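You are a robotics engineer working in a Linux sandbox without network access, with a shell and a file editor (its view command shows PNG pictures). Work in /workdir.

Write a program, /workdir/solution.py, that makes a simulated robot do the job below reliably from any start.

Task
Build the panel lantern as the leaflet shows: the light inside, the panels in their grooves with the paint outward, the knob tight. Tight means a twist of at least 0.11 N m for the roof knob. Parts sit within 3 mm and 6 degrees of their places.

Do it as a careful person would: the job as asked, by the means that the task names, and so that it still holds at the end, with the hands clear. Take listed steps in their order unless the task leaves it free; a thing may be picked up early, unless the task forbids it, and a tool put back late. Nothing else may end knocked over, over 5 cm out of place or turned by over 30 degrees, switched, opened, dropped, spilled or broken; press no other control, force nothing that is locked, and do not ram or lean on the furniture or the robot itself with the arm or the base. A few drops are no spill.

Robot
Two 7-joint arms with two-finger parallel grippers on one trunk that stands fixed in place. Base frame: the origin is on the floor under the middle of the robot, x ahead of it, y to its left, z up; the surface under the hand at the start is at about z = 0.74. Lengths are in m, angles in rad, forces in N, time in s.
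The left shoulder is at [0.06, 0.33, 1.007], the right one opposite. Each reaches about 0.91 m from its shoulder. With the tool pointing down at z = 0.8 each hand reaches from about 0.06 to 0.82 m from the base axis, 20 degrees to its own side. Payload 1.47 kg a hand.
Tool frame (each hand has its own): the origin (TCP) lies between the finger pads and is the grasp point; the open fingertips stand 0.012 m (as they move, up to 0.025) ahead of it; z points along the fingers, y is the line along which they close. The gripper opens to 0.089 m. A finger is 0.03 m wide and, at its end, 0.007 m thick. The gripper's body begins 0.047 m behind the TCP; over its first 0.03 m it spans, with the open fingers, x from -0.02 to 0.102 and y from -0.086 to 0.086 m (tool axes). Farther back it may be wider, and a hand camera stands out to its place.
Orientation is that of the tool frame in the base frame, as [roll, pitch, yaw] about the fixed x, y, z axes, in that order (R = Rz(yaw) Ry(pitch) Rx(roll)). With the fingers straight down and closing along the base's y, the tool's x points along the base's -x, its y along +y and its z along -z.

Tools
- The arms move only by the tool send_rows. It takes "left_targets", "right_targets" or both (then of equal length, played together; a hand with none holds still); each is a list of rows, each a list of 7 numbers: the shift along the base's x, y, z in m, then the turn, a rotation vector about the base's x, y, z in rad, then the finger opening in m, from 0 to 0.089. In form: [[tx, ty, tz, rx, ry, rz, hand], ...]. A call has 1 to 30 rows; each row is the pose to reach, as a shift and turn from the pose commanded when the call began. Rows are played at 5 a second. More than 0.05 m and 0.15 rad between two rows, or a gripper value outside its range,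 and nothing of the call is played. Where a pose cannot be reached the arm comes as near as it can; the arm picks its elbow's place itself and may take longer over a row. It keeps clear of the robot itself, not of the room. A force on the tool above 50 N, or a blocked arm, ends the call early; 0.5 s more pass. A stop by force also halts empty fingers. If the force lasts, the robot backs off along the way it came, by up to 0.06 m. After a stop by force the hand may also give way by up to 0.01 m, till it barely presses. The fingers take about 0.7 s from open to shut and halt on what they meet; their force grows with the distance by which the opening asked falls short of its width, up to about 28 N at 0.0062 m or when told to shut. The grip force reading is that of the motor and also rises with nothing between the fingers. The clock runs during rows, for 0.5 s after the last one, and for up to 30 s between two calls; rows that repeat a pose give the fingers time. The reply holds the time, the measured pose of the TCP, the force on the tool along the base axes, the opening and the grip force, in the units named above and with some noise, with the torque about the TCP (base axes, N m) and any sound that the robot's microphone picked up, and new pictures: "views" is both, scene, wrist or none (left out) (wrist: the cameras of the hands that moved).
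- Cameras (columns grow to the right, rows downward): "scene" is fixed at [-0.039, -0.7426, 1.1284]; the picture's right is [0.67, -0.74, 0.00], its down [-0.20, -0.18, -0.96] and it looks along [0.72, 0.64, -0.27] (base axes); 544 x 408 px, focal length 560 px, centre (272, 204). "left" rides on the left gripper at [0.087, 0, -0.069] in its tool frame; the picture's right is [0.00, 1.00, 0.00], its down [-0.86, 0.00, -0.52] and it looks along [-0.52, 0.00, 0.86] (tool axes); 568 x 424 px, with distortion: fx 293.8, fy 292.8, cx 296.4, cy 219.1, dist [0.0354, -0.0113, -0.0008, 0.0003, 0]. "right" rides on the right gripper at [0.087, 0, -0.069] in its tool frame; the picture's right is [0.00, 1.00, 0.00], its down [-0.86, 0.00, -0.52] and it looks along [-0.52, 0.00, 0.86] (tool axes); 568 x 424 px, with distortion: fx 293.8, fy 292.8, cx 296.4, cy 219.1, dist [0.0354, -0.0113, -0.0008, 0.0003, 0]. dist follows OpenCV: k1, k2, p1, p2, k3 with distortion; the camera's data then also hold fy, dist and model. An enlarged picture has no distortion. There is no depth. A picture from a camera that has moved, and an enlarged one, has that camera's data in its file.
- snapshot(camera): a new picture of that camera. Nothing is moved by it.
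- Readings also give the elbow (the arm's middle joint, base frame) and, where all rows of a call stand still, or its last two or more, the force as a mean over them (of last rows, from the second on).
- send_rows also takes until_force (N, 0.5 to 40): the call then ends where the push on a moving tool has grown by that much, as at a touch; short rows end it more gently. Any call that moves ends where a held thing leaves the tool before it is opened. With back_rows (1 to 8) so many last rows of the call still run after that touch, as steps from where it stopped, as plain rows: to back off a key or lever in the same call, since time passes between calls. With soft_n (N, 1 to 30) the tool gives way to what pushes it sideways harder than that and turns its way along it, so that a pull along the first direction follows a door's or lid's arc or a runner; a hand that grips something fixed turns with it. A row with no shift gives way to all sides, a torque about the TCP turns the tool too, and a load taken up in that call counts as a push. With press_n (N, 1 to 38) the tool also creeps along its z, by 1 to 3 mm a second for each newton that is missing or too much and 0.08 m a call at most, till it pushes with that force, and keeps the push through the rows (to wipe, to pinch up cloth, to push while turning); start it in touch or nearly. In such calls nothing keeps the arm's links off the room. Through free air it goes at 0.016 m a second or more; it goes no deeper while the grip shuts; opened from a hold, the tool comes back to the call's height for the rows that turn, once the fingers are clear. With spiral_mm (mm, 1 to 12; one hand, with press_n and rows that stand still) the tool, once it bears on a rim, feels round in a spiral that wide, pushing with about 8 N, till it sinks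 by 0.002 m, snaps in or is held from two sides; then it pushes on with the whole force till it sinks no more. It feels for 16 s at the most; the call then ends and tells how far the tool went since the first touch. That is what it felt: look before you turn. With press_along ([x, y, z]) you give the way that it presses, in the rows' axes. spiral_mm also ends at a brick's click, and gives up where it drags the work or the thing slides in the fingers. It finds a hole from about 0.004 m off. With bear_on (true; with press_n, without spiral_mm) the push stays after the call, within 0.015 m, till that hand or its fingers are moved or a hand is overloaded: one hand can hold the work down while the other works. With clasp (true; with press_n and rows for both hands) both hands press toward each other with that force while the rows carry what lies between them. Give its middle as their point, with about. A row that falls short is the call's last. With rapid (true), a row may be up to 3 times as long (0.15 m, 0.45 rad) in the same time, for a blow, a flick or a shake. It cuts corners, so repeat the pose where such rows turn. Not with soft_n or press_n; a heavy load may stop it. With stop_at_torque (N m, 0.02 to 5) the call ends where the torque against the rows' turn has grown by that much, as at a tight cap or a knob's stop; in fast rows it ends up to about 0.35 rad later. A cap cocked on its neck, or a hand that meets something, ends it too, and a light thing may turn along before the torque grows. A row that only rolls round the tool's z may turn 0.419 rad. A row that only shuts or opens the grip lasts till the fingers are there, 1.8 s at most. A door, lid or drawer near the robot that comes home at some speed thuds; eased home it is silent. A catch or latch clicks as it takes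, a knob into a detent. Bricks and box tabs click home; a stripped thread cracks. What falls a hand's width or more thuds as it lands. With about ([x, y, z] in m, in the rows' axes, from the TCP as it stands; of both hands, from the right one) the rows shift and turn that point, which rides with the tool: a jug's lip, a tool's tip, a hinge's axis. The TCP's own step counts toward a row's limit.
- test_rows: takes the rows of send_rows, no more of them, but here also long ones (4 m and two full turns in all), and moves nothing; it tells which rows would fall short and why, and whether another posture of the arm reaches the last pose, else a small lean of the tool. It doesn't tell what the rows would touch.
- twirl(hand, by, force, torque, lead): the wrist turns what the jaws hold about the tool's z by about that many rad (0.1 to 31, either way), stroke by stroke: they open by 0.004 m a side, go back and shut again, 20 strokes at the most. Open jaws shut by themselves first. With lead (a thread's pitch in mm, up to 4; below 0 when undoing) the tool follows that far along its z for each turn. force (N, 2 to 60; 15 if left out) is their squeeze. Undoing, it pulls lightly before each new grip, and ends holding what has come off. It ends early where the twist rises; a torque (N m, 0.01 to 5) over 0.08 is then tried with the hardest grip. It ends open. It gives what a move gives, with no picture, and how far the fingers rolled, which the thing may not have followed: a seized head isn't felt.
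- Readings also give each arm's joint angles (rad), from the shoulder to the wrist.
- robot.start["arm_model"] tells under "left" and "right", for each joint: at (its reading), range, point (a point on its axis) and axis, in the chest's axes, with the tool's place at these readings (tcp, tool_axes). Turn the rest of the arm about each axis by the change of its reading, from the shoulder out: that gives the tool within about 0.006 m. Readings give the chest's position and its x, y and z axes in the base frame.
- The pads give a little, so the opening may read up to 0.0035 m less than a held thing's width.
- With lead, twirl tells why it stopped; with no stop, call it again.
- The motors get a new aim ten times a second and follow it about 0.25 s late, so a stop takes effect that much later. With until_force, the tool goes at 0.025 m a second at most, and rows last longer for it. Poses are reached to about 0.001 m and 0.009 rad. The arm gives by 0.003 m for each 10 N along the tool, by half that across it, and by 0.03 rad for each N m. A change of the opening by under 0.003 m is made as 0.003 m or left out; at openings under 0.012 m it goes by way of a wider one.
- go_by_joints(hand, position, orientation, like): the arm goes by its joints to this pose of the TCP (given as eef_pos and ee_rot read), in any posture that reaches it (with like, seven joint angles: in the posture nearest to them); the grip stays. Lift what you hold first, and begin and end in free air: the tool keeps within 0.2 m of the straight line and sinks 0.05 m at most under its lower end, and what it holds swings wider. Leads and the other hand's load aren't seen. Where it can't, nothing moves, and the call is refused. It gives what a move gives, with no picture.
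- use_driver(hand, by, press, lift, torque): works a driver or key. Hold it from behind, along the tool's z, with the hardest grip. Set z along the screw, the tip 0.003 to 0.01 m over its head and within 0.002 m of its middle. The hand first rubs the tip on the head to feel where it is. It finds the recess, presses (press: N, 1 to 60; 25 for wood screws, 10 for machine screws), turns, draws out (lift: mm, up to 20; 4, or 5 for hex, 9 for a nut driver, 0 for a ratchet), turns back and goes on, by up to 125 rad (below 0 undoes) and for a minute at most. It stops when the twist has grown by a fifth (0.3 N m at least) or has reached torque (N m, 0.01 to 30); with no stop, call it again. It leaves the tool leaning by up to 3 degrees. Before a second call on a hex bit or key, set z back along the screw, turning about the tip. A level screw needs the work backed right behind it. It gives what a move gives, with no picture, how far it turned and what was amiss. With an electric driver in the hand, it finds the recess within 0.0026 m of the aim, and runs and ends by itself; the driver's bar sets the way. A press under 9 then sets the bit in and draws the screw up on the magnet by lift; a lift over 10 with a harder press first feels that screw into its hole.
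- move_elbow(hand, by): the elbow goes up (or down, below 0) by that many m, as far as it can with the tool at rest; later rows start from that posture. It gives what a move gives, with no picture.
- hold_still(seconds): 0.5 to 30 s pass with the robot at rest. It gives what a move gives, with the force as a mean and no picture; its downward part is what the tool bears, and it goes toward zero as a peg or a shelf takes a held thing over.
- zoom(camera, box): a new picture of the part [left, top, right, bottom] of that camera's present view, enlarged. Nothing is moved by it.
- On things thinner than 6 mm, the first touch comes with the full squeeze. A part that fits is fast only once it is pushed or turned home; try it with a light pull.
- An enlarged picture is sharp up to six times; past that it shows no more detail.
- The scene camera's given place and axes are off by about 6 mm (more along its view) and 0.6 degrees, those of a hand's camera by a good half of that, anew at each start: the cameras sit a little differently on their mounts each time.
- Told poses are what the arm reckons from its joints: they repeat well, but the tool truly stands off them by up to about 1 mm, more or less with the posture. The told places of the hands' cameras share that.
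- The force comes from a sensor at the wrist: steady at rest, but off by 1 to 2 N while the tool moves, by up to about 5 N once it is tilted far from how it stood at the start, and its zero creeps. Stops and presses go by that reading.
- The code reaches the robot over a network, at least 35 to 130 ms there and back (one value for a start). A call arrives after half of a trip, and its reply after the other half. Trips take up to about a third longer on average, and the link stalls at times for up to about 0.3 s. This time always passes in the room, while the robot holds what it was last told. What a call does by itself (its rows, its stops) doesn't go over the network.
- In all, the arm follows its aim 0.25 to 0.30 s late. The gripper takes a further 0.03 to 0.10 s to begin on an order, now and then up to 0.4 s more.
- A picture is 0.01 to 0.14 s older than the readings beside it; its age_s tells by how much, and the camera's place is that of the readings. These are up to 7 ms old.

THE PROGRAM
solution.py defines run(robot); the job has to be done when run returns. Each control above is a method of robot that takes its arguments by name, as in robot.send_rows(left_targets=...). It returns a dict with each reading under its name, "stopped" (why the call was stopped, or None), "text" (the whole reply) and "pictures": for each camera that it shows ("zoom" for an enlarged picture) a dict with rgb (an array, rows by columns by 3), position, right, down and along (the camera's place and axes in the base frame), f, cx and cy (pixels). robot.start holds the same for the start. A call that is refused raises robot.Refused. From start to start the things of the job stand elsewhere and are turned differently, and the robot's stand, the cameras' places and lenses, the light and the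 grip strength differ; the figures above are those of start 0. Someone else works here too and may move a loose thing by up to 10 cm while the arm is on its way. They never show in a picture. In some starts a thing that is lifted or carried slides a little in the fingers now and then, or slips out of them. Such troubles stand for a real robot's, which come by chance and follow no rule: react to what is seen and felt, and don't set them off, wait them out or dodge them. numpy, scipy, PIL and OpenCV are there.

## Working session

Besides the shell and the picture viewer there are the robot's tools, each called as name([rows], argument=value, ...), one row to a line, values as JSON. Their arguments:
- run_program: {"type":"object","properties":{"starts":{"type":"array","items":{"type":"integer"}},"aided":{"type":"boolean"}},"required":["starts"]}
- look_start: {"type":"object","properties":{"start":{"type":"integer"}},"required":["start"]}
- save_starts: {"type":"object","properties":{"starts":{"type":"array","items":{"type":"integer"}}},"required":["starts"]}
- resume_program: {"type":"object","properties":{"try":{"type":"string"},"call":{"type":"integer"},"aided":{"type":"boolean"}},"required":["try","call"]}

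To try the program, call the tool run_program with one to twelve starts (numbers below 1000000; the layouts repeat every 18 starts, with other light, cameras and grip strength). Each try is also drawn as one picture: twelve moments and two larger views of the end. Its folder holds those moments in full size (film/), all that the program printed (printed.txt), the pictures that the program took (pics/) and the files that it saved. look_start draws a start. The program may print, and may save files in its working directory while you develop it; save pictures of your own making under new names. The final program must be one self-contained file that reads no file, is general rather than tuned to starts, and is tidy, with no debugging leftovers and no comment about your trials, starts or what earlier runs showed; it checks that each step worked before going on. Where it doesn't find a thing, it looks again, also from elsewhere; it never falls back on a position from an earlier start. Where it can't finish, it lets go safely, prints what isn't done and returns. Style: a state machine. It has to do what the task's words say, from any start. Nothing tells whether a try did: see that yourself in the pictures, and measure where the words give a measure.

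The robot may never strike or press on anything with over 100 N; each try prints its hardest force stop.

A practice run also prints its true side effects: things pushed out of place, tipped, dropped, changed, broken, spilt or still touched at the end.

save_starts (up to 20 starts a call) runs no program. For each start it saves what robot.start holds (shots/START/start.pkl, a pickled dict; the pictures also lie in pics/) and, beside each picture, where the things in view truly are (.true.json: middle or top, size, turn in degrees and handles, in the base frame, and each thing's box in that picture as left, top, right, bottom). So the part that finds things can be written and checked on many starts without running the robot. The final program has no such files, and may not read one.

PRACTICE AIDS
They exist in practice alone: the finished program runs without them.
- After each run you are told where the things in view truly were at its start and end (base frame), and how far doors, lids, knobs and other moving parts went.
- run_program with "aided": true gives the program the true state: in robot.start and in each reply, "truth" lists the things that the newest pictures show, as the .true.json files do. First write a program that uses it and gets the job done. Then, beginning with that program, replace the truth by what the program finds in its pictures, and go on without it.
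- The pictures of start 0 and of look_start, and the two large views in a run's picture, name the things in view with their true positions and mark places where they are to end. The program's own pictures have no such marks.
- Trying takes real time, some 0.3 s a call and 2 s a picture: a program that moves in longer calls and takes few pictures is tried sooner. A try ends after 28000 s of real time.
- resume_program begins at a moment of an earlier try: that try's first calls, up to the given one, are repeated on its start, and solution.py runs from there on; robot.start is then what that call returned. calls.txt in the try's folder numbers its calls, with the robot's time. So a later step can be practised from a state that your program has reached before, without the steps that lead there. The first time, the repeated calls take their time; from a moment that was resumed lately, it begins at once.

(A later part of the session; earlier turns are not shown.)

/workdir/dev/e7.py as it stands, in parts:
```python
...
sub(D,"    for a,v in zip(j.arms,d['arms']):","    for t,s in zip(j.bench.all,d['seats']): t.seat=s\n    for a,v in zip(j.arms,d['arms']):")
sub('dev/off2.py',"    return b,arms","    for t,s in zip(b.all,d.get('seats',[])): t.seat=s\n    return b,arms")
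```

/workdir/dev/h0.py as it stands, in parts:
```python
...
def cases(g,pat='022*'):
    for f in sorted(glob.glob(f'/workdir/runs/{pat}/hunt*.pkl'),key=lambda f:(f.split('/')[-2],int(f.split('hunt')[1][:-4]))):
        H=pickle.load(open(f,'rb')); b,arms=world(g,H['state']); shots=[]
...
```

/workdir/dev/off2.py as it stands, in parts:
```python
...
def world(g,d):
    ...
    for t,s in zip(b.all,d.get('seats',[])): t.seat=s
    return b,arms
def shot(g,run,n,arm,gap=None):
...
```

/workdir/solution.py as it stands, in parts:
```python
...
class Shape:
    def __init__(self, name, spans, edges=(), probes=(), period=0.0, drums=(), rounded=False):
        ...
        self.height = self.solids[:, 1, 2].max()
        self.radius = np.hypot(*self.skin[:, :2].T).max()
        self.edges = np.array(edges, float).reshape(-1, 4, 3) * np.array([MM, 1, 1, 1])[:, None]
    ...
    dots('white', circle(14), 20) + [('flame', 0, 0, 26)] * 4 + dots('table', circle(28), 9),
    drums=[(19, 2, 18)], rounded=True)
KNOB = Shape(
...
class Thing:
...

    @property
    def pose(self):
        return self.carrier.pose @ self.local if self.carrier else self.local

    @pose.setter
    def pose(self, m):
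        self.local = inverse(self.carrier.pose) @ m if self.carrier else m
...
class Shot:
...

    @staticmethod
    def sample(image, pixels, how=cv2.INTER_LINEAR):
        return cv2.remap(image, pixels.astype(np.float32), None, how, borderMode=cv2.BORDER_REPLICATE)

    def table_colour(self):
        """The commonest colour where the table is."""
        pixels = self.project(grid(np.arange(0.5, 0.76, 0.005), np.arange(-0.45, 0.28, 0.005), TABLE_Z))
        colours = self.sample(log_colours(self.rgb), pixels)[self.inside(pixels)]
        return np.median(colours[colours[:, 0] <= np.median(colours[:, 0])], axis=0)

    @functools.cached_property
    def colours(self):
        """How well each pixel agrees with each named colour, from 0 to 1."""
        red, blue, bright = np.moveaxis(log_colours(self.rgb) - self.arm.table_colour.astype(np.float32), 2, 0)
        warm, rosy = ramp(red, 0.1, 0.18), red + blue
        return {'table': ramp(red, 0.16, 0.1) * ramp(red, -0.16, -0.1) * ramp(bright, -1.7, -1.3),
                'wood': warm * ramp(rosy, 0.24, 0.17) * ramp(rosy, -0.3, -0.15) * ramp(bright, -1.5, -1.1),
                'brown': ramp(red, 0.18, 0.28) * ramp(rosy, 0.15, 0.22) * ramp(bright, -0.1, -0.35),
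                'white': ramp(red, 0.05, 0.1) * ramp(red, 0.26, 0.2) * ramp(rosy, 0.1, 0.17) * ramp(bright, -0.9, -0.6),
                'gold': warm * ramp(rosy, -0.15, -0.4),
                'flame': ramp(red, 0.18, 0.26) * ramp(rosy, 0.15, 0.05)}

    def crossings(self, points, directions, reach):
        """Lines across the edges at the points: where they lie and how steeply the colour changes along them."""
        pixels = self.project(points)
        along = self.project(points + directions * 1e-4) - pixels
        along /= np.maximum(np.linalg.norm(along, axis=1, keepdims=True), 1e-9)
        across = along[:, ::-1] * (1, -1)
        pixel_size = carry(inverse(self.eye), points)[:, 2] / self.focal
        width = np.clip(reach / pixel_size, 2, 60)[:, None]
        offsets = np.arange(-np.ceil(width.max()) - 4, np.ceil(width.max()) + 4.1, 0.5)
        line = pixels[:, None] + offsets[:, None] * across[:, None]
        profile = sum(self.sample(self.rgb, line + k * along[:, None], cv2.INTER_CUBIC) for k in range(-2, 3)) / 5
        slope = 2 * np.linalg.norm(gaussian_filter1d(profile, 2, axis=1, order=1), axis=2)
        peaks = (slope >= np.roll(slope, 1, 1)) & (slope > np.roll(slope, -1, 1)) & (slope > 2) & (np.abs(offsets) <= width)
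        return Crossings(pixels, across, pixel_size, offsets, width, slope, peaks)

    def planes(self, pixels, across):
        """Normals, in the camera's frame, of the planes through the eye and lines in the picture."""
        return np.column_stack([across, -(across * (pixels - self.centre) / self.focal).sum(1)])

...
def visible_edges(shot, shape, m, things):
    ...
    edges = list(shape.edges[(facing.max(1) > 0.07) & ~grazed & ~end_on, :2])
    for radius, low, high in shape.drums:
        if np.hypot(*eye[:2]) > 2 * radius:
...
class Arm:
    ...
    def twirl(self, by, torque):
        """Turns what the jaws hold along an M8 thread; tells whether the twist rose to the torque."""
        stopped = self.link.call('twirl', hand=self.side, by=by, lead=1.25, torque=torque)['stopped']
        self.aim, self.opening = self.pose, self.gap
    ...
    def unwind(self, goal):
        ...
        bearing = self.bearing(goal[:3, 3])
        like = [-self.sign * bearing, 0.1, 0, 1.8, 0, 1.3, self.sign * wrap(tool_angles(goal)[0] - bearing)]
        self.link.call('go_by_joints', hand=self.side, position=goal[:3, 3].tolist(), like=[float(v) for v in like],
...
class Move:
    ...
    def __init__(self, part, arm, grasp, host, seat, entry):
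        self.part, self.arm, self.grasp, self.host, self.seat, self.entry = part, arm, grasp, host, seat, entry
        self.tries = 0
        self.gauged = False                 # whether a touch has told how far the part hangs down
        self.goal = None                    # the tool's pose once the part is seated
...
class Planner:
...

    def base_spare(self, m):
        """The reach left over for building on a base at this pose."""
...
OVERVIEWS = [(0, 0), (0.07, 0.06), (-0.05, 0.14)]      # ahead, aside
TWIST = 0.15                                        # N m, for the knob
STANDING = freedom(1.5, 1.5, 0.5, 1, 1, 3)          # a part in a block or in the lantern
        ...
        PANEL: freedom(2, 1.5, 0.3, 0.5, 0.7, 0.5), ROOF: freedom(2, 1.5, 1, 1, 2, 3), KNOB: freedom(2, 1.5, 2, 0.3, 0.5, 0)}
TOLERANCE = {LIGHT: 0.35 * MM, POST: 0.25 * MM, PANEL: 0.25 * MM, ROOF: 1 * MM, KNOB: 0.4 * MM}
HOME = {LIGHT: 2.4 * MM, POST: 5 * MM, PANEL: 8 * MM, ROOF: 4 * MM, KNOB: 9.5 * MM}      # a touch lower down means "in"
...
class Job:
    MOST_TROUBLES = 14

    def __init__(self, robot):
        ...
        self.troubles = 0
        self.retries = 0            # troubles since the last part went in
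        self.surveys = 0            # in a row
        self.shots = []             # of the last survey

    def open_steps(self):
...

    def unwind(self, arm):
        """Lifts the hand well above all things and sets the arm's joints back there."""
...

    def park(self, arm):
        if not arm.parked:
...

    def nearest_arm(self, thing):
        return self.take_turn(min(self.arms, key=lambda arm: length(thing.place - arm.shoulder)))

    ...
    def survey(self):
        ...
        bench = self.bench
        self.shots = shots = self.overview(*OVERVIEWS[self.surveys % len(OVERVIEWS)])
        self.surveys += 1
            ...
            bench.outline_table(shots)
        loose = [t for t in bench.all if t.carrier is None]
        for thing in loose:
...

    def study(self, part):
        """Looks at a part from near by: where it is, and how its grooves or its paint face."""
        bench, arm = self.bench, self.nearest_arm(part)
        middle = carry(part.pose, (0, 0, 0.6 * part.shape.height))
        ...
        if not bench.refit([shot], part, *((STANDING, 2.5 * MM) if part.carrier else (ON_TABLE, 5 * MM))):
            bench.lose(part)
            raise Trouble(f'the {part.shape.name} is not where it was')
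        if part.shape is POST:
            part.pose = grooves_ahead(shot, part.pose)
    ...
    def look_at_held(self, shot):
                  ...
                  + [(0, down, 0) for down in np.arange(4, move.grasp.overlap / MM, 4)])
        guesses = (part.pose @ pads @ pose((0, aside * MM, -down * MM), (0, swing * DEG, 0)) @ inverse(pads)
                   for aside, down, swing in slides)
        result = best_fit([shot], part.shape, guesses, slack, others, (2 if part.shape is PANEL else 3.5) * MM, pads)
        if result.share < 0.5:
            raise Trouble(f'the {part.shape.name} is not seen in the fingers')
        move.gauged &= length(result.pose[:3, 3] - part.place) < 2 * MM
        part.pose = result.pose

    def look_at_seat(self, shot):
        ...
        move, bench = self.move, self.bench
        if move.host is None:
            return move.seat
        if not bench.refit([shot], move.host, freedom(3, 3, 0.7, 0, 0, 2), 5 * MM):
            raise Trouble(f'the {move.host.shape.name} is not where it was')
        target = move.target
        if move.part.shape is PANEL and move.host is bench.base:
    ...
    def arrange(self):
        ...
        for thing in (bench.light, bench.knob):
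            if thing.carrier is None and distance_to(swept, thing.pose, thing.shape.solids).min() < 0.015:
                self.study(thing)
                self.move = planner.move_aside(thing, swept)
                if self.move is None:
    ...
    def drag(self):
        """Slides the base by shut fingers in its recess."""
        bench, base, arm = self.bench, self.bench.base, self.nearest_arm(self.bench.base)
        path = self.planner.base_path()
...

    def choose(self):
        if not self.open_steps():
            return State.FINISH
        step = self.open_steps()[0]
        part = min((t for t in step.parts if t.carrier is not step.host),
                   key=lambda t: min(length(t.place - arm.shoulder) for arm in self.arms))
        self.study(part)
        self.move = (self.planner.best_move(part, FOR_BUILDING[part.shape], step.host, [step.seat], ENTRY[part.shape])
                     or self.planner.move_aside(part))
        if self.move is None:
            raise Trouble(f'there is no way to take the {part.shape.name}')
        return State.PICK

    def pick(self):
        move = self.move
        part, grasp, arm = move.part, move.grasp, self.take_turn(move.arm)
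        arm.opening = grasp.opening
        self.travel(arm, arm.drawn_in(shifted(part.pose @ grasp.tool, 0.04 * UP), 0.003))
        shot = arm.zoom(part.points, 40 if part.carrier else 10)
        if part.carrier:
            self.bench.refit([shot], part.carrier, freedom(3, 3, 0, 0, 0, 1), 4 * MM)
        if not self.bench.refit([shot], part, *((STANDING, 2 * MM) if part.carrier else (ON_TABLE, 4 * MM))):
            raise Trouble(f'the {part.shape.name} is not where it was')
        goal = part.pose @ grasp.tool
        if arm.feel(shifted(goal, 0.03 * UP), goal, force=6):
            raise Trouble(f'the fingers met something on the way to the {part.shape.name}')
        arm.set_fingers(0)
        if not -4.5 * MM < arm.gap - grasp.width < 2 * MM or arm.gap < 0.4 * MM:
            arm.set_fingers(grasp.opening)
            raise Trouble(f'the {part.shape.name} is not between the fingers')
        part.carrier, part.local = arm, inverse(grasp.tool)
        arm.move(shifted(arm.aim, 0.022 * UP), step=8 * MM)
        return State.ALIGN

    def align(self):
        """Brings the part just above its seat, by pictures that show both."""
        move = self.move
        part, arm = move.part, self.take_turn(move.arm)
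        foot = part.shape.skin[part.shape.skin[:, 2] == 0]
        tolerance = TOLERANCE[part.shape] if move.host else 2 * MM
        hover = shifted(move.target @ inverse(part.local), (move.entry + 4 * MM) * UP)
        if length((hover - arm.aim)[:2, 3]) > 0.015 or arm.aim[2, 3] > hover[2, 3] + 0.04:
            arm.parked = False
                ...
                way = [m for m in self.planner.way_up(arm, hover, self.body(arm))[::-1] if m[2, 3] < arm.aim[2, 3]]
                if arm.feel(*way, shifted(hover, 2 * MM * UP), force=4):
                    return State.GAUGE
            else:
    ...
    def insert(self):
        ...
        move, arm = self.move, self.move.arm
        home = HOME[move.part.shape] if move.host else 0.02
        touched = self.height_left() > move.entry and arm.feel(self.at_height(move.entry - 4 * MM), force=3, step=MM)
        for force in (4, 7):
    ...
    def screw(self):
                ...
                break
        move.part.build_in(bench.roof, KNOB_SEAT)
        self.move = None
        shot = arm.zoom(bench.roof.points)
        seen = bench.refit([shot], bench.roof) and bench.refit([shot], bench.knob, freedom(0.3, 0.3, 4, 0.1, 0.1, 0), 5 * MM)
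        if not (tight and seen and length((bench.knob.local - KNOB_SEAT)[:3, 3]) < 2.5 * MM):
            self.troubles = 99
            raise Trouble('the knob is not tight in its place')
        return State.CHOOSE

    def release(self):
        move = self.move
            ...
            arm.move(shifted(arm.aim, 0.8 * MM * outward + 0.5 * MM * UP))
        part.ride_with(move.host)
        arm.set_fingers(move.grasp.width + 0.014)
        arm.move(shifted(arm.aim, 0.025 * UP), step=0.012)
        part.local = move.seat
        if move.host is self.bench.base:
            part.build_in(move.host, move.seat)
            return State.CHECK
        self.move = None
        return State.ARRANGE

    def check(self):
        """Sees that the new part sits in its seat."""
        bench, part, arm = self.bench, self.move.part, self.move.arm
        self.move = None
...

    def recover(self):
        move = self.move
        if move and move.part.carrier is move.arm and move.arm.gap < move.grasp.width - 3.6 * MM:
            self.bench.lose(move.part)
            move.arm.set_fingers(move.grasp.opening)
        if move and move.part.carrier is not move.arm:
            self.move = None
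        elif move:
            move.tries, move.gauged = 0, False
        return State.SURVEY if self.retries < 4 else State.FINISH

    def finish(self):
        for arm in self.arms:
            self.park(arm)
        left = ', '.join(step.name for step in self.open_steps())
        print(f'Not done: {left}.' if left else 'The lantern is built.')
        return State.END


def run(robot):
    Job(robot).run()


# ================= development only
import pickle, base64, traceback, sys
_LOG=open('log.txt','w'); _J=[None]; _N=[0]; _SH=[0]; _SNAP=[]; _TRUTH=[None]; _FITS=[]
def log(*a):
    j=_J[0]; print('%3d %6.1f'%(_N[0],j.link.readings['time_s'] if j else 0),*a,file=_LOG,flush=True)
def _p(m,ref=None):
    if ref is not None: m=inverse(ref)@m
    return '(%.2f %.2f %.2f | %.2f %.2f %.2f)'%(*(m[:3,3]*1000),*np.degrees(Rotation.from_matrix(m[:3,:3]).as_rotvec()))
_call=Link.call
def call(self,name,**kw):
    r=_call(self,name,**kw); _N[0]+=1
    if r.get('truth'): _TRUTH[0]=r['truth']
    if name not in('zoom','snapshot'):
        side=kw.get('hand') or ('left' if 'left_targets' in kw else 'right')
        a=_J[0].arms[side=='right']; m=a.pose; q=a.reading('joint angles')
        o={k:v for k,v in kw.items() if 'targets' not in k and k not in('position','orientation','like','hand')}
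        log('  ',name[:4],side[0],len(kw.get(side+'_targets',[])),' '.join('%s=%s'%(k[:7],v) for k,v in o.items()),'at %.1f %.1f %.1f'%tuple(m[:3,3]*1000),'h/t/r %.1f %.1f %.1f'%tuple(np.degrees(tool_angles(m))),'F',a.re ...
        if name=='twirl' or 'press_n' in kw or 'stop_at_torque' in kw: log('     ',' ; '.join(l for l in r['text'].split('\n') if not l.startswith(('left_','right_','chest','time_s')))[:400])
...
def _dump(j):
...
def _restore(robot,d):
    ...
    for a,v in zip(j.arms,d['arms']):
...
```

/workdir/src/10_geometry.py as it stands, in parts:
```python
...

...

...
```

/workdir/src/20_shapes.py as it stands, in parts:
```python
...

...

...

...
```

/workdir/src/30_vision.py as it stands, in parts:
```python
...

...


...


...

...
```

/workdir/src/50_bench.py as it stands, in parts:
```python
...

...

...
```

```bash
cd /workdir; cat > src/35_stereo.py <<'EOF'


# ---------------------------------------------------------------- parts that lie anyhow

def point_cloud(shots):
    """Points on edges and textures above the table, each with its way to the eye.

    They come from a middle picture and two opposite pairs round it.
    """
    middle, size, eye = shots[0], tuple(shots[0].size), shots[0].eye
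    logs = [cv2.GaussianBlur(np.log(shot.rgb + 12), (0, 0), 0.8) for shot in shots]
    detail = [image - cv2.GaussianBlur(image, (0, 0), 2.4) for image in logs]
    steep = np.linalg.norm([cv2.Sobel(logs[0], -1, *way) for way in ((1, 0), (0, 1))], axis=(0, 3))
    rows, columns = np.nonzero((steep > 0.3) & (steep > 1.15 * cv2.blur(steep, (7, 7))))

    def at_depth(pixels, depth):
        return carry(eye, np.column_stack([(pixels - middle.centre) / middle.focal, np.ones(len(pixels))]) * depth)

    corners, depths, costs = np.float32([(0, 0), (size[0], 0), size, (0, size[1])]), 1 / np.arange(2.2, 8.5, 0.028), []
    for depth in depths:
        misses = []
        for shot, image in zip(shots[1:], detail[1:]):
            warp = cv2.getPerspectiveTransform(np.float32(shot.project(at_depth(corners, depth))), corners)
            miss = cv2.absdiff(cv2.warpPerspective(image, warp, size), detail[0])
            misses.append(cv2.blur(miss, (7, 7))[rows, columns].sum(1))
        costs.append(np.minimum(*misses[:2]) + np.minimum(*misses[2:]))
    costs = gaussian_filter1d(np.array(costs), 0.8, axis=0)
    best = costs.argmin(0)
    rival = np.where(np.abs(np.arange(len(depths))[:, None] - best) > 10, costs, np.inf).min(0)
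    points = at_depth(np.column_stack([columns, rows]), depths[best, None])
    points = points[(costs.min(0) < 0.72 * rival) & (points[:, 2] > TABLE_Z + 2.2 * MM) & middle.sees(points, ())]
    points = points[np.unique(np.floor(points / (2.5 * MM)), axis=0, return_index=True)[1]]
    return np.stack([points, eye[:3, 3] - points], 1)


def clumps(cloud, link=7 * MM, least=10):
    """The parts of a cloud that hang together, the largest first."""
    if len(cloud) < least:
        return []
    tree = KDTree(cloud[:, 0])
    _, labels = connected_components(tree.sparse_distance_matrix(tree, link))
    return sorted((cloud[labels == k] for k in np.flatnonzero(np.bincount(labels) >= least)), key=len, reverse=True)


@functools.cache
def marks(shape):
    """Where a shape shows in a point cloud, each place with the normals of the two faces at it."""
    out = [(point + along * k * MM, one, other) for point, along, one, other in shape.edges for k in (-2, 0, 2)]
    flame = [(4 * MM, 22 * MM, 34 * MM)] * (shape is LIGHT)
    for radius, low, high in [*shape.drums, *flame]:
        out += [(radius * np.array([x, y, 0]) + z * UP, (x, y, 0.3), (x, y, -0.3))
                for x, y in circle(1, int(radius / 0.4 / MM)) for z in np.arange(low, high + MM, 2.5 * MM)]
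    if shape is PANEL:
        out += [(np.array([x, -2, z]) * MM, (0, -1, 0), (0, -1, 0))
                for x in range(-33, 34, 3) for z in range(4, 85, 3) if np.hypot(x, z - 48) > 14]
    return np.array(out, float)


def poses_in(clump, shape, most=4):
    """Poses that lay the shape's marks on a clump of points, the best first, by closest points from many starts."""
    dice, model, count = np.random.default_rng(0), marks(shape), 400
    (points, sights), tree = dice.permutation(clump)[:120].transpose(1, 0, 2), KDTree(model[:, 0])
    turns = Rotation.random(count, random_state=0).as_matrix()
    places = points.mean(0) - turns @ model[:, 0].mean(0) + dice.normal(size=(count, 3)) * 0.3 * shape.radius
    for blur in np.geomspace(12, 1.5, 40) * MM:
        misses, nearest = tree.query((points - places[:, None]) @ turns)
        facing = (model[nearest, 1:] * (sights @ turns)[:, :, None]).sum(3).max(2) > 0
        weights = (0.02 + facing) / (1 + (misses / blur) ** 2) ** 2
        shares, matches = weights[..., None] / weights.sum(1)[:, None, None], model[nearest, 0]
        here, there = (shares * points).sum(1), (shares * matches).sum(1)
        u, _, v = np.linalg.svd((shares * (points - here[:, None])).transpose(0, 2, 1) @ (matches - there[:, None]))
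        u[..., 2] *= np.linalg.det(u @ v)[:, None]
        turns = u @ v
        places = here - (turns @ there[..., None])[..., 0]
        places[:, 2] = np.maximum(places[:, 2], TABLE_Z - MM - (turns[:, 2] @ model[::7, 0].T).min(1))
        keep = np.argsort(-weights.sum(1))[:max(80, int(0.94 * len(turns)))]
        turns, places = turns[keep], places[keep]
    out = []
    for turn, place in zip(turns, places):
        m = pose(place, Rotation.from_matrix(turn).as_rotvec())
        if len(out) < most and not any(alike(shape, m, other, 4 * MM) for other in out):
            out.append(m)
    return out


def alike(shape, a, b, within):
    """Whether a shape fills the same room at both poses, the same end up."""
    axis = [(0, 0, 0), (0, 0, shape.height)]
    return (np.abs(carry(a, axis) - carry(b, axis)).max() < within
            and (not shape.period or distance_to(carry(a, shape.skin[::5]), b, shape.solids).max() < within))


def lookalikes(shape, m):
    """The poses that are easily taken for m: turned end for end, and about the shape's own axis."""
    middle = upright(0, 0, shape.solids[0, :, 2].mean() if shape in (POST, PANEL, LIGHT, ROOF) else shape.height / 2)
    flips = [np.eye(4), middle @ pose(turn=(0, np.pi, 0)) @ inverse(middle)]
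    return [m @ flip @ upright(0, 0, 0, k * QUARTER) for flip in flips for k in range(4 if shape is POST else 1)]
EOF
cat > dev/e8.py <<'EOF'
import sys; sys.path.insert(0,'dev'); from ed import *
# ---- shapes
cut(S,"Grasp = collections","class Thing:",'''# `pads` is a pose in the part's frame between the pads, its y the way they close; `slack` counts along its axes.
Grasp = collections.namedtuple('Grasp', 'tool pads width opening overlap slack cost')


def tool_at(pads, width, tilt, depth, aside=0.0):
    """The tool's pose in the part's frame with the fingertips `depth` beyond the middle of the pads."""
    return pads @ tool_pose((0, 0, 0), 0, tilt) @ pose((aside, 0, depth - tip_ahead(width)))


def grasps(width, opening, top, depth, headings, tilts, slack):
    """Ways to take an upright part, the fingertips twice `depth` below its `top`; the first tilt is the best."""
    return [Grasp(tool_at(pads, width * MM, tilt * DEG, depth * MM), pads, width * MM, opening * MM, 2 * depth * MM,
                  slack, 0.25 * rank)
            for pads in holds(top - depth, headings) for rank, tilt in enumerate(tilts)]


def holds(height, headings, x=0):
    return [upright(x * MM, 0, height * MM, heading * DEG) for heading in headings]


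ROUND, SQUARE = range(0, 360, 30), range(0, 360, 90)
FOR_BUILDING = {LIGHT: grasps(38, 62, 20, 6, ROUND, [0], freedom(2, 1.5, 2, 0.3, 0.5, 0)),
                POST: grasps(20, 40, 104, 16, SQUARE, [20, 10, 30, 0], freedom(3, 1.5, 1, 0.5, 3, 0.6)),
                PANEL: grasps(4, 22, 88, 14, [0, 180], [0], freedom(2, 1.5, 0.3, 0.5, 0.7, 0.5)),
                ROOF: grasps(36, 60, 28, 8.5, SQUARE, [0], freedom(2, 1.5, 1, 1, 2, 3)),
                KNOB: grasps(27.5, 52, 26, 8, ROUND, [0], freedom(2, 1.5, 2, 0.3, 0.5, 0))}

# Where a part can be held however it lies: poses of the pads, width, opening, and half the length that is there to hold.
FOR_MOVING = {LIGHT: [(holds(10, ROUND), 38, 56, 10)],
              POST: [(holds(84, SQUARE) + holds(52, SQUARE) + holds(20, SQUARE), 20, 34, 18)],
              PANEL: [(holds(70, [90, 270]) + holds(44, [90, 270]), 75, 86, 17),
                      ([m for x, z in ((0, 74), (24, 74), (-24, 74), (24, 44), (-24, 44), (24, 14), (-24, 14), (0, 14))
                        for m in holds(z, [0, 180], x)], 4, 18, 12)],
              ROOF: [(holds(19, ROUND), 36, 56, 8),
                     ([upright(0, 0, 0, heading * DEG) @ pose((50 * MM, 0, 4 * MM), (roll, 0, 0))
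                       for heading in SQUARE for roll in (QUARTER, -QUARTER)], 8, 24, 12)],
              KNOB: [(holds(20.5, ROUND), 27.5, 46, 5.5)]}
# The leans from which a part comes to stand when it is let go on the table.
RIGHTS_ITSELF = {LIGHT: (0, 20, 40), POST: (0,), PANEL: (), ROOF: (0, 25, 50), KNOB: (0,)}


''')
cut(V,"def freedom(","ON_TABLE","")
sub(G,"def length(v):",'''def freedom(x, y, z, roll, pitch, yaw):
    """How far a thing may be from a guess along and about three axes, from mm and degrees."""
    return np.array([x * MM, y * MM, z * MM, roll * DEG, pitch * DEG, yaw * DEG])


def length(v):''')
sub(V,"'pose share count')\n\n\nON_TABLE","'pose share count')\nON_TABLE")
sub(G,"def tool_angles(m):",'''def way_back(m):
    """The steepest way up along which the fingers slide off what lies between them."""
    way = UP - m[2, 1] * m[:3, 1]
    return way / length(way)


def tool_angles(m):''')
# ---- bench
sub(B,"        self.lost = set(loose)\n","        self.lost = set(loose)\n        self.fallen = set()     # those of the lost that may lie anyhow\n")
cut(B,"        self.lost.add(part)\n","    def free_height",'''        self.lost.add(part)
        self.fallen.add(part)

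    def gaps(self, points, but=(), most=0.03):
        """The distance from each point to the nearest thing, up to `most`."""
        gaps = np.full(len(points), most)
        for thing in self.things(but):
            m, solids = thing.pose, thing.shape.solids
            local = carry(inverse(m), points)
            near = ((local > solids[:, 0].min(0) - most) & (local < solids[:, 1].max(0) + most)).all(1)
            if near.any():
                gaps[near] = np.minimum(gaps[near], distance_to(points[near], m, solids))
        return gaps

    def room(self, points, but=(), most=0.03):
        return self.gaps(points, but, most).min()

    def is_free(self, points, part):
        """Which points of a hand have room beside them, and a little under them."""
        return (self.gaps(points + 1.7 * MM * UP, [part], 3 * MM) >= 2 * MM) & (points[:, 2] > TABLE_Z + 0.3 * MM)

''')
open('/workdir/'+B,'a').write('''
    def unexplained(self, cloud):
        """The points of a cloud that lie over the table and belong to no known thing."""
        clear = (self.gaps(cloud[:, 0]) > 3.3 * MM) & (cloud[:, 0, 2] < TABLE_Z + 0.18)
        if self.leaflet not in self.lost:
            clear &= distance_to(cloud[:, 0], self.leaflet.pose, LEAFLET.solids) > 0.012
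        return cloud[[bool(ok) and self.inside_table(point[None]) > -0.02 for ok, point in zip(clear, cloud[:, 0])]]

    def locate(self, part, shots, cloud, hunches):
        """The merit and the pose of the best explanation of a cloud and its pictures by a lost part."""
        shape, things = part.shape, self.things()
        middle = upright(0, 0, shape.height / 2)

        def judge(guess):
            m, share, count = fit(shots, shape, guess, freedom(3, 3, 3, 4, 4, 4), things, 3 * MM, middle)
            if any(t.shape is shape and min(length(carry(t.pose, middle[:3, 3]) - carry(m, middle[:3, 3])), 1) < 7 * MM
                   for t in things) or carry(m, shape.skin)[:, 2].min() < TABLE_Z - 4 * MM:
                return 0.0, m
            covered = (np.abs(distance_to(cloud[:, 0], m, shape.solids)) < 2.5 * MM).sum()
            return share * count / (count + 60) * (covered + 5) / (covered + 15), m

        guesses = hunches + [m for clump in clumps(cloud)[:4] for m in poses_in(clump, shape)]
        if not guesses:
            return 0.0, None
        merit, best = max(map(judge, guesses), key=lambda option: option[0])
        return max(map(judge, lookalikes(shape, best)), key=lambda option: option[0]) if merit > 0.3 else (merit, best)
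''')
EOF
python3 dev/e8.py; grep -n "HELD\|FOR_MOVING" src/*.py | cut -c1-120
```

```text
src/20_shapes.py:179:FOR_MOVING = {LIGHT: [(holds(10, ROUND), 38, 56, 10)],
src/60_plan.py:98:            return self.best_move(part, FOR_MOVING[PANEL], bench.panel_block, seats, 14 * MM)
src/60_plan.py:107:        return self.best_move(part, FOR_MOVING[part.shape], None, seats, 0.0)
src/70_job.py:15:HELD = {LIGHT: freedom(2, 1.5, 2, 0.3, 0.5, 0), POST: freedom(3, 1.5, 1, 0.5, 3, 0.6),
src/70_job.py:195:        slack = HELD[part.shape] * ((1, 1, 0, 1, 0.25, 1) if move.gauged else 1)
```

```bash
cd /workdir; cat > dev/e9.py <<'EOF'
import sys; sys.path.insert(0,'dev'); from ed import *
sub(S,"drums=[(19, 2, 18)]","drums=[(19, 2, 18), (4.4, 26, 28.5)]")
sub('src/35_stereo.py',"""    flame = [(4 * MM, 22 * MM, 34 * MM)] * (shape is LIGHT)
    for radius, low, high in [*shape.drums, *flame]:""","    for radius, low, high in shape.drums:")
cut(S,"# The leans from which","class Thing",'''# The lean from which a part still comes to stand when it is let go on the table.
RIGHTS_ITSELF = {LIGHT: 42 * DEG, POST: DEG, PANEL: -1, ROOF: 56 * DEG, KNOB: 6 * DEG}


''')
sub(S,"""    @property
    def points(self):""","""    @property
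    def middle(self):
        return carry(self.pose, self.shape.middle)

    @property
    def points(self):""")
sub(S,"        self.radius = ","        self.middle = self.height / 2 * UP\n        self.radius = ")
sub(B,"""        middle = upright(0, 0, shape.height / 2)
""","")
sub(B,"3 * MM, middle)","3 * MM, pose(shape.middle))")
cut(B,"            if any(t.shape is shape and min","                return 0.0, m","""            if (any(t.shape is shape and length(t.middle - carry(m, shape.middle)) < 7 * MM for t in things)
                    or carry(m, shape.skin)[:, 2].min() < TABLE_Z - 4 * MM):
""")
# ---- arm
sub(A,"""        like = [-self.sign * bearing, 0.1, 0, 1.8, 0, 1.3, self.sign * wrap(tool_angles(goal)[0] - bearing)]""",
"""        bend = -0.9 if is_level(goal) else 1.3
        like = [-self.sign * bearing, 0.1, 0, 1.8, 0, bend, self.sign * wrap(tool_angles(goal)[0] - bearing)]""")
sub(G,"def way_back(m):",'''def is_level(m):
    """Whether the fingers point so little downward that the wrist has to bend up."""
    return m[2, 2] > -0.45


def way_back(m):''')
sub(A,"by=by, lead=1.25,","by=by, lead=float(1.25 * np.sign(by)),")
# ---- planner
cut(P,"    @staticmethod\n    def strain","    def base_spare",'''    @staticmethod
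    def strain(arm, m, rise, may_be_level=False):
        """How awkward it is for the arm to work between a pose and `rise` above it."""
        if is_level(m):
            aside = wrap(tool_angles(m)[0] - arm.bearing(m[:3, 3]))
            fits = may_be_level and m[2, 0] > 0.8 and m[2, 2] < 0.05 and abs(aside) < 75 * DEG
            return 1 + m[2, 2] + 0.3 * aside ** 2 if fits and length(m[:3, 3] - arm.shoulder) < 0.75 else np.inf
        low, high = arm.posture(m), arm.posture(shifted(m, UP * rise))
        spare = min(low.spare, high.spare)
        if spare < 0.004 or abs(low.twist) > arm.MOST_TWIST or low.bend < 0.05:
            return np.inf
        return 0.06 * low.twist ** 2 + 15 * max(0, 0.03 - spare) + 3 * max(0, 0.3 - low.bend)

    def is_clear(self, arm, part, grasp, m, entry, margin):
        """Whether there is room at a tool pose and up from it: for the hand, and beyond `entry` for the part."""
        hand = np.concatenate([hand_skin(grasp.opening), skin(finger_boxes(grasp.width))])
        load = carry(inverse(grasp.tool), part.shape.skin)
        near = [shifted(m, step * way_back(m)) for step in (0, 0.015, 0.03)]
        return all(self.bench.is_free(carry(tool, hand), part).all()
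                   and (tool[2, 3] - m[2, 3] < entry + 0.014 or self.bench.room(carry(tool, load), [part]) > margin)
                   for tool in near + self.way_up(arm, near[-1], np.concatenate([hand, load])))

    def best_move(self, part, choices, host, seats, entry):
        """The easiest way to take the part to a seat, or None; seats(arm, grasp) lists costs and seats."""
        held, options = part.carrier in self.arms, []
        for arm, (index, grasp) in itertools.product([part.carrier] if held else self.arms, enumerate(choices)):
            pick = 0 if held else self.strain(arm, part.pose @ grasp.tool, 0.025) + grasp.cost
            for cost, seat in seats(arm, grasp) if pick < np.inf else ():
                move = Move(part, arm, grasp, host, seat, entry)
                cost += pick + self.strain(arm, move.target @ grasp.tool, entry + 0.012, host is self.bench.panel_block)
                if cost < np.inf:
                    options.append((cost, index, move))
        can_pick = functools.cache(lambda arm, k: held or self.is_clear(
            arm, part, choices[k], part.pose @ choices[k].tool, 0.016, -1.8 * MM))
        fits_in = (move for _, index, move in sorted(options, key=lambda option: option[0]) if can_pick(move.arm, index))
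        return next((move for move in itertools.islice(fits_in, 300) if self.is_clear(
            move.arm, part, move.grasp, move.target @ move.grasp.tool, entry, 2 * MM)), None)

    def move_in(self, part, host, seat):
        """A move that builds the part in."""
        turns = np.arange(0, 2 * np.pi - 0.01, part.shape.period or 30 * DEG)
        seats = [(0, seat @ upright(0, 0, 0, turn)) for turn in turns]
        return self.best_move(part, FOR_BUILDING[part.shape], host, lambda *_: seats, ENTRY[part.shape])

    def grasps_anyhow(self, part):
        """Ways to take a part as it lies, each with as much of it between the pads as there is room for."""
        m, shape, out = part.pose, part.shape, []
        level = upright(0, 0, 0, 0 if shape.period else np.arctan2(m[2, 1], m[2, 0]))
        shifts = np.array([(aside, 0, depth) for depth in range(-12, 15) for aside in (0, 5, -5, 10, -10)]) * MM
        for family, (places, *sizes) in enumerate(FOR_MOVING[shape]):
            width, opening, half = np.array(sizes) * MM
            tips = np.array([(x * MM, side * (gap / 2 + out), tip_ahead(gap)) for out in (7 * MM, 0)
                             for gap in (width, opening) for x in (-15, 0, 15) for side in (1, -1)]) + shifts[:, None]
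            solids = np.concatenate([HAND_BOXES, finger_boxes(opening)])
            for pads, tilt in itertools.product(level @ places, np.arange(-180, 180, 10) * DEG):
                tool = tool_at(pads, width, tilt, 0)
                if (m @ tool)[2, 2] > -0.55:
                    continue
                free = self.bench.is_free(carry(m @ tool, tips.reshape(-1, 3)), part).reshape(len(shifts), -1).all(1)
                free &= distance_to(tips[:, :12].reshape(-1, 3), inverse(tool), shape.solids).reshape(-1, 12).min(1) > MM
                axis = carry(inverse(tool) @ pads, np.linspace(-half, half, 25)[:, None] * UP) - shifts[:, None]
                behind_tips = tip_ahead(width) - axis[..., 2]
                held = ((np.abs(axis[..., 0]) < 14 * MM) & (behind_tips > 0) & (behind_tips < 0.03)).mean(1)
                merit = free * held * (1 + 30 * np.minimum(shifts[:, 2], half / 2) - 10 * np.abs(shifts[:, 0]))
                best = merit.argmax()
                tool = tool @ pose(shifts[best])
                if merit[best] > 0.15 and distance_to(shape.skin, tool, solids).min() > 0.5 * MM:
                    cost = 0.2 * family + 2 * (1 + (m @ tool)[2, 2]) + (m @ tool)[2, 1] ** 2 + 1.2 * (1.3 - merit[best])
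                    out.append(Grasp(tool, pads, width, opening, 2 * half * held[best], freedom(2, 1.5, 2, 1, 3, 1), cost))
        return out

    def free_spots(self, part, arm, keep_off):
        """Costs and places of a few spots on the table, near the part and with room round them."""
        bench, radius = self.bench, max(part.shape.radius, part.shape.height / 2)
        places = grid(np.arange(0.42, 0.72, 0.02), np.arange(-0.56, 0.34, 0.02), TABLE_Z).reshape(-1, 3)
        rooms = np.minimum(bench.gaps(places + 0.01 * UP, [part], 0.2),
                           np.linalg.norm((places[:, None] - keep_off)[..., :2], axis=2).min(1, initial=1)) - radius
        spots = []
        for place, room in zip(places, rooms):
            edge = bench.inside_table(place[None]) - radius
            if room > 0.01 and edge > 0.005 and length((place - arm.shoulder)[:2]) < 0.63:
                cramped = max(0, 0.06 - room) + max(0, 0.04 - edge)
                spots.append((2 * length((place - part.middle)[:2]) + 10 * cramped, place))
        chosen = []
        for cost, place in sorted(spots, key=lambda spot: spot[0]):
            if len(chosen) < 3 and all(length(place - other) > 0.05 for _, other in chosen):
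                chosen.append((cost, place))
        return chosen

    def move_aside(self, part, grasp=None, keep_off=np.zeros((0, 3)), slots=True):
        """A move that leaves the part upright where it is easy to take, or else lying so that it can be stood up."""
        shape, choices = part.shape, [grasp] if grasp else self.grasps_anyhow(part)
        spots = {arm: self.free_spots(part, arm, keep_off) for arm in self.arms}

        def in_slots(*_):
            return [(0, m @ upright(0, 0, 0, turn)) for m in PANEL_SLOTS for turn in (0, np.pi)]

        def standing(arm, _):
            return [(cost, upright(*place, yaw)) for cost, place in spots[arm] for yaw in np.arange(12) * 30 * DEG]

        def leaning(arm, grasp):
            rolls = (35, -35) if grasp.width < 0.01 else [0]
            for tilt, roll in itertools.product((0, 25, -25, 55, -55), rolls):
                m = tool_pose((0, 0, 0), 0, tilt * DEG, roll * DEG) @ inverse(grasp.tool)
                lowest = min(carry(m, shape.skin)[:, 2].min(),
                             carry(m @ grasp.tool, hand_skin(grasp.width))[:, 2].min() - 0.5 * MM)
                m = shifted(m, carry(m, shape.middle) * (-1, -1, 0) - lowest * UP)
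                for (cost, place), turn in itertools.product(spots[arm], np.arange(-120, 121, 40) * DEG):
                    if lean_of(m) < RIGHTS_ITSELF[shape]:
                        cost += 2 * lean_of(m)
                    else:
                        cost += 4 + 3 * abs(lean_of(m) - QUARTER) + abs(wrap(np.arctan2(m[1, 2], m[0, 2]) + turn))
                    yield cost, upright(*place, arm.bearing(place) + turn) @ m

        if shape is PANEL:
            move = slots and self.best_move(part, choices, self.bench.panel_block, in_slots, 14 * MM)
        else:
            move = self.best_move(part, choices, None, standing, 4 * MM)
        return move or self.best_move(part, choices, None, leaning, 4 * MM)

''')
# ---- job
cut(J,"HELD = {","TOLERANCE","")
sub(J,"TWIST = 0.15 ","STATIONS = [(0, 30), (70, -5), (-70, -5)]           # turn and tilt of the hand, in degrees, for a fallen part\nTWIST = 0.15 ")
sub(J,"MOST_TROUBLES = 14","MOST_TROUBLES = 30\n    MOST_RETRIES = 7")
sub(J,"        self.shots = []             # of the last survey\n","        self.missing = set()        # parts hunted in vain since then\n")
sub(J,"self.shots = shots = ","shots = ")
cut(J,"    def unwind(self, arm):","    def park(",'''    def unwind(self, arm, tilt=10 * DEG):
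        """Lifts the hand well above all things and sets the arm's joints there for this tilt of the tool."""
        arm.play(arm.path(self.planner.way_up(arm, arm.aim, self.body(arm)), 0.035))
        heading = arm.bearing(arm.aim[:3, 3])
        out = 0.5 if is_level(arm.aim) or tilt > 60 * DEG else 0.36
        high = tool_pose(arm.shoulder + (out * np.cos(heading), out * np.sin(heading), 0.08), heading, tilt)
        arm.play(arm.path([shifted(arm.aim, high[:3, 3] - arm.aim[:3, 3])], 0.035))
        arm.unwind(high)
        arm.parked = False

''')
sub(J,"""    def nearest_arm(self, thing):
        return self.take_turn(min(self.arms, key=lambda arm: length(thing.place - arm.shoulder)))""",
"""    def nearest_arm(self, place):
        return self.take_turn(min(self.arms, key=lambda arm: length(place - arm.shoulder)))""")
sub(J,"self.nearest_arm(self.bench.base)","self.nearest_arm(self.bench.base.place)")
sub(J,"self.nearest_arm(part)","self.nearest_arm(part.place)")
cut(J,"        loose = [t for t in bench.all if t.carrier is None]","    def study(",'''        loose = [t for t in bench.all if t.carrier is None and t.shape not in (POST, PANEL) and t not in bench.fallen]
        for thing in loose:
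            if thing not in bench.lost and thing.stands and thing is not bench.leaflet:
                fits = [result for result in (bench.fit([shot], thing) for shot in shots) if result.count >= 20]
                if fits and max(result.share for result in fits) < 0.6:
                    bench.lost.add(thing)
        for thing in loose:
            if thing in bench.lost:
                bench.find(shots, thing)
        if not any(post.carrier is bench.post_block for post in bench.posts):
            bench.lost.discard(bench.post_block)
        if bench.lost - bench.fallen and self.surveys % len(OVERVIEWS):
            return State.SURVEY
        if bench.lost - set(bench.parts):
            raise Trouble('not found: ' + ', '.join(t.shape.name for t in bench.lost))
        self.surveys = 0
        return State.HUNT

    def stereo_views(self, arm, spot, turn, tilt):
        """Five pictures of all round a spot: from one place, and from four sides of there."""
        arm.opening = arm.OPEN
        middle = arm.drawn_in(shifted(self.planner.vantage(arm, spot, turn, tilt, 0.24), 0.03 * UP), 0.04)
        right, down = (middle @ arm.camera)[:3, :2].T
        around, shots = spot + skin(boxes((-100, 100, -100, 100, 0, 0), (0, 0, 0, 0, 0, 100)), 0.1), []
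        for by in (0 * UP, down, -down, right, -right):
            self.travel(arm, self.planner.roomy(arm, shifted(middle, 0.04 * by), hand_skin(arm.OPEN)))
            shots.append(arm.zoom(around, 0))
        return shots

    def look_round(self, part, spot, hunches):
        """The pose of a lost part near a spot, from up to three sides, or None."""
        bench, arm = self.bench, self.nearest_arm(spot)
        shots, cloud, best = [], np.zeros((0, 2, 3)), None
        for station, (turn, tilt) in enumerate(STATIONS):
            views = self.stereo_views(arm, spot, turn * DEG, tilt * DEG)
            for thing in bench.things() if not station else ():
                if thing.carrier is not bench.base and views[0].sees(thing.points, ()).mean() > 0.5:
                    bench.refit(views[:3], thing, *((ON_TABLE, 5 * MM) if thing.stands else (STANDING, 2 * MM)))
            shots += views[1:]
            cloud = bench.unexplained(np.concatenate([cloud, point_cloud(views)]))
            merit, best = bench.locate(part, shots, cloud, hunches + [best] * (best is not None))
            if merit > (1, 0.7, 0.45)[station]:
                return best
            if merit > 0.4:
                spot = np.array([*carry(best, part.shape.middle)[:2], spot[2]])
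            elif not hunches and not any(len(clump) > 25 and np.ptp(clump[:, 0], axis=0).max() < 0.2 for clump in clumps(cloud)):
                break
        return None

    def hunt(self):
        """Looks for a lost part where it was last, and then all over the table."""
        bench = self.bench
        part = next((t for t in bench.parts if t in bench.lost - self.missing), None)
        if part is None:
            return State.ARRANGE
        step = self.open_steps()[0]
        seat = step.host.pose @ step.seat
        spots = sorted(grid((0.54, 0.7), np.arange(-0.5, 0.25, 0.18), TABLE_Z + 0.02).reshape(-1, 3),
                       key=lambda spot: length(spot - part.middle))
        places = [(spot, []) for spot in spots]
        if part in bench.fallen:
            places.insert(0, (np.array([*part.middle[:2], TABLE_Z + 0.02]), [seat]))
        for spot, hunches in places:
            m = self.look_round(part, spot, hunches)
            if m is not None:
                bench.lost.discard(part)
                bench.fallen.discard(part)
                part.pose = m
                if part in step.parts and part is not bench.knob and alike(part.shape, m, seat, 2.5 * MM):
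                    part.build_in(step.host, step.seat)
                return State.HUNT
        print(f'A {part.shape.name} is not found.')
        self.missing.add(part)
        return State.HUNT

''')
sub(J,"""            bench.lose(part)
            raise Trouble(f'the {part.shape.name} is not where it was')
        if part.shape is POST:""","""            self.miss(part)
        if part.shape is POST:""")
sub(J,"    def study(self, part):",'''    def miss(self, part):
        """A part is not where it was: a survey finds it if it has only been slid along, else a hunt."""
        if self.retries or not part.stands or part.shape is POST:
            self.bench.lose(part)
        raise Trouble(f'the {part.shape.name} is not where it was')

    def study(self, part):''')
sub(J,"slack = HELD[part.shape] * ","slack = move.grasp.slack * ")
sub(J,"""        guesses = (part.pose @ pads @ pose((0, aside * MM, -down * MM), (0, swing * DEG, 0)) @ inverse(pads)
                   for aside, down, swing in slides)""","""        guesses = (shifted(part.pose @ pads @ pose((0, aside * MM, 0), (0, swing * DEG, 0)) @ inverse(pads), -down * MM * UP)
                   for aside, down, swing in slides)""")
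sub(J,"""        if result.share < 0.5:
            raise Trouble(f'the {part.shape.name} is not seen in the fingers')
        move.gauged &= length(result.pose[:3, 3] - part.place) < 2 * MM
        part.pose = result.pose
""","""        if result.share >= 0.5:
            move.gauged &= length(result.pose[:3, 3] - part.place) < 2 * MM
            part.pose = result.pose
        elif move.host or move.is_empty:
            raise Trouble(f'the {part.shape.name} is not seen in the fingers')
""")
sub(P,"    @property\n    def target(self):","""    @property
    def is_empty(self):
        return self.arm.gap < self.grasp.width - 3.6 * MM

    @property
    def target(self):""")
sub(J,"""                self.study(thing)
                self.move = planner.move_aside(thing, swept)""","""                self.study(thing)
                self.move = planner.move_aside(thing, keep_off=swept)""")
sub(J,"            if thing.carrier is None and distance_to(","            if thing.carrier is None and thing not in bench.lost and distance_to(")
cut(J,"    def choose(self):","    def align(self):",'''    def choose(self):
        """Takes the next step's nearest part, a stray one first; it is stood up first if it can't go in as it lies."""
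        if not self.open_steps():
            return State.FINISH
        step, planner = self.open_steps()[0], self.planner
        parts = [t for t in step.parts if t.seat is None and t not in self.bench.lost]
        if not parts:
            return State.HUNT if self.bench.lost - self.missing else State.FINISH
        for part in sorted(parts, key=lambda t: (t.carrier is not None,
                                                 min(length(t.place - arm.shoulder) for arm in self.arms))):
            is_upright = lean_of(part.pose) < 10 * DEG
            if is_upright:
                self.study(part)
            ready = is_upright or part.shape not in (POST, PANEL)
            self.move = ready and planner.move_in(part, step.host, step.seat) or planner.move_aside(part)
            if self.move:
                return State.PICK
        raise Trouble(f'there is no way to take the {parts[0].shape.name}')

    def pick(self):
        move, bench = self.move, self.bench
        part, grasp, arm = move.part, move.grasp, self.take_turn(move.arm)
        back = way_back(part.pose @ grasp.tool)
        arm.opening = grasp.opening
        self.travel(arm, arm.drawn_in(shifted(part.pose @ grasp.tool, 0.04 * back), 0.003))
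        shot = arm.zoom(part.points, 40 if part.carrier else 10)
        if part.carrier:
            bench.refit([shot], part.carrier, freedom(3, 3, 0, 0, 0, 1), 4 * MM)
        if not bench.refit([shot], part, *((ON_TABLE, 4 * MM) if part.stands else (STANDING, 2.5 * MM))):
            self.miss(part)
        goal = part.pose @ grasp.tool
        if arm.feel(shifted(goal, 0.03 * back), goal, force=6) and length((arm.pose - goal)[:3, 3]) > 2.5 * MM:
            arm.move(shifted(arm.aim, 0.025 * back))
            self.miss(part)
        if part.shape is PANEL and grasp.width > 0.07:      # its thin edges are reached by feeling for what it lies on
            reach_out = (tip_ahead(grasp.width) - tip_ahead(grasp.opening)) * -goal[2, 2]
            floor = arm.feel(shifted(goal, -(reach_out + 1.5 * MM) * back), force=3, step=MM)
            arm.move(shifted(arm.aim, (reach_out + 0.4 * MM) * back) if floor else goal)
        arm.set_fingers(0)
        if move.is_empty or arm.gap > grasp.width + 2 * MM:
            arm.set_fingers(grasp.opening)
            arm.move(shifted(arm.aim, 0.025 * back))
            self.miss(part)
        if part is bench.knob and length(part.place - carry(bench.roof.pose, KNOB_SEAT[:3, 3])) < 8 * MM:
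            self.unscrew()
        part.carrier, part.local = arm, inverse(grasp.tool)
        arm.move(shifted(arm.aim, 0.022 * back), step=8 * MM)
        return State.ALIGN

    def unscrew(self):
        arm = self.move.arm
        for _ in range(5):
            arm.twirl(-31, 0.3)
            if arm.gap < self.move.grasp.width + 2 * MM:
                arm.opening = 0.0
                return
        raise Trouble('the knob does not come off')

''')
sub(J,"""        if length((hover - arm.aim)[:2, 3]) > 0.015""","""        if is_level(hover) != is_level(arm.aim):
            self.unwind(arm, tool_angles(hover)[1])
        if length((hover - arm.aim)[:2, 3]) > 0.015""")
sub(J,"""force=4):
                    return State.GAUGE""","""force=4):
                    return State.GAUGE if move.host else State.INSERT""")
sub(J,"""        home = HOME[move.part.shape] if move.host else 0.02
""","""        if move.host is None:
            arm.feel(self.at_height(-0.015), force=3, step=2 * MM)
            return State.RELEASE
        home = HOME[move.part.shape]
""")
cut(J,"        move.part.build_in(bench.roof, KNOB_SEAT)","    def release(",'''        move.part.build_in(bench.roof, KNOB_SEAT)
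        self.move = None
        shot = arm.zoom(bench.roof.points)
        seen = bench.refit([shot], bench.roof) and bench.refit([shot], bench.knob, freedom(0.3, 0.3, 4, 0.1, 0.1, 0), 5 * MM)
        if not (tight and seen and length((bench.knob.local - KNOB_SEAT)[:3, 3]) < 2.5 * MM):
            bench.lose(bench.knob)
            raise Trouble('the knob is not tight in its place')
        return State.CHOOSE

''')
cut(J,"        part.ride_with(move.host)\n","    def check(",'''        part.ride_with(move.host)
        arm.set_fingers(move.grasp.width + 0.014)
        arm.move(shifted(arm.aim, 0.025 * way_back(arm.aim)), step=0.012)
        part.local = move.seat
        if move.host is self.bench.base:
            part.build_in(move.host, move.seat)
            return State.CHECK
        self.move = None
        if move.host is None and not part.stands:
            self.bench.lose(part)
        return State.HUNT

''')
sub(J,"""                self.retries = 0
                return State.CHOOSE""","""                self.retries, self.missing = 0, set()
                return State.CHOOSE""")
cut(J,"    def recover(self):","def run(robot)",'''    def recover(self):
        """Looks round anew; a part that is still in the hand gets a second try, and is then set down first."""
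        move, self.move = self.move, None
        if move and move.part.carrier is move.arm:
            if move.is_empty:
                self.bench.lose(move.part)
            else:
                self.move = self.move_on(move)
        if self.retries >= self.MOST_RETRIES or any(t.carrier in self.arms for t in self.bench.parts) and not self.move:
            return State.FINISH
        return State.ALIGN if self.move else State.SURVEY

    def move_on(self, move):
        arm, part = move.arm, move.part
        arm.play(arm.path(self.planner.way_up(arm, arm.aim, self.body(arm)) or [arm.aim], 0.02))
        if move.is_first:
            move.tries, move.gauged, move.is_first = 0, False, False
            return move
        grasp = move.grasp._replace(tool=inverse(part.local))
        return self.planner.move_aside(part, grasp, slots=move.host is self.bench.base)

    def let_go(self, arm, part):
        """Sets a part down on the table, or else on whatever is under it."""
        spots = self.planner.free_spots(part, arm, np.zeros((0, 3)))
        if spots:
            above = shifted(arm.aim, (spots[0][1] - part.middle) * (1, 1, 0))
            arm.play(arm.path(self.planner.route(arm, above, self.body(arm))[0], 0.035))
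        arm.feel(shifted(arm.aim, (TABLE_Z - 0.01 - part.points[:, 2].min()) * UP), force=4)
        arm.set_fingers(arm.gap + 0.014)
        part.ride_with(None)

    def finish(self):
        for arm in self.arms:
            try:
                for part in [t for t in self.bench.parts if t.carrier is arm]:
                    self.let_go(arm, part)
                self.park(arm)
            except Trouble as trouble:
                print(f'FINISH: {trouble}')
        left = ', '.join(step.name for step in self.open_steps())
        print(f'Not done: {left}.' if left else 'The lantern is built.')
        return State.END


''')
sub(P,"        self.tries = 0\n","        self.tries = 0                      # at the seat\n        self.is_first = True                # no trouble has come up yet\n")
sub(D,"seats=[t.seat for t in j.bench.all],","seats=[t.seat for t in j.bench.all],fallen=[ix(t) for t in j.bench.fallen],")
sub(D,"    for a,v in zip(j.arms,d['arms']):","    j.bench.fallen={T[i] for i in d.get('fallen',[])}\n    for a,v in zip(j.arms,d['arms']):")
sub('dev/off2.py',"    return b,arms","    b.fallen={T[i] for i in d.get('fallen',[])}\n    return b,arms")
EOF
python3 dev/e9.py && python3 build.py dev && python3 -m pyflakes solution.py 2>/dev/null | head
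python3 - <<'EOF'
import sys; sys.path[:0]=['/workdir/dev','/workdir']
from h0 import *
g=load(); globals().update({k:v for k,v in g.items() if k[0]!='_'})
for name,H,b,arms,part,shots,T in cases(g,'022*[23]'):
    if name not in('2/204','3/256'): continue
    b.refit(shots,b.panel_block); m=b.panel_block.pose; s=shots[0]
    for y in (-67.5,-22.5,22.5,67.5):
        xs=np.arange(-45,45,.25); ys=np.arange(-6,6,.25)
        A=s.sample(s.rgb,s.project(carry(m,grid(xs*MM,(ys+y)*MM,.022)))).mean(2)
        p=A[100:260].mean(0); q=A[:,20:28].mean(1); dp=np.gradient(p); dq=np.gradient(q)
        print(name,y,'y',ys[dp.argmin()],ys[dp.argmax()],'x',xs[dq.argmin()],xs[dq.argmax()],round(p.min()),round(p.max()))
EOF
```

```text
2/204 -67.5 y 4.75 -2.25 x -39.0 3.5 100 123
2/204 -22.5 y 0.25 2.75 x -39.0 39.5 57 116
2/204 22.5 y 1.25 3.0 x -39.0 -5.0 84 193
2/204 67.5 y -2.75 2.75 x -39.0 39.0 9 206
3/256 -67.5 y 0.75 3.0 x -39.25 39.0 52 112
3/256 -22.5 y -6.0 3.25 x -39.5 37.0 49 110
3/256 22.5 y -3.25 2.0 x -39.25 39.25 17 103
3/256 67.5 y -2.5 2.5 x -38.5 38.5 7 173
```

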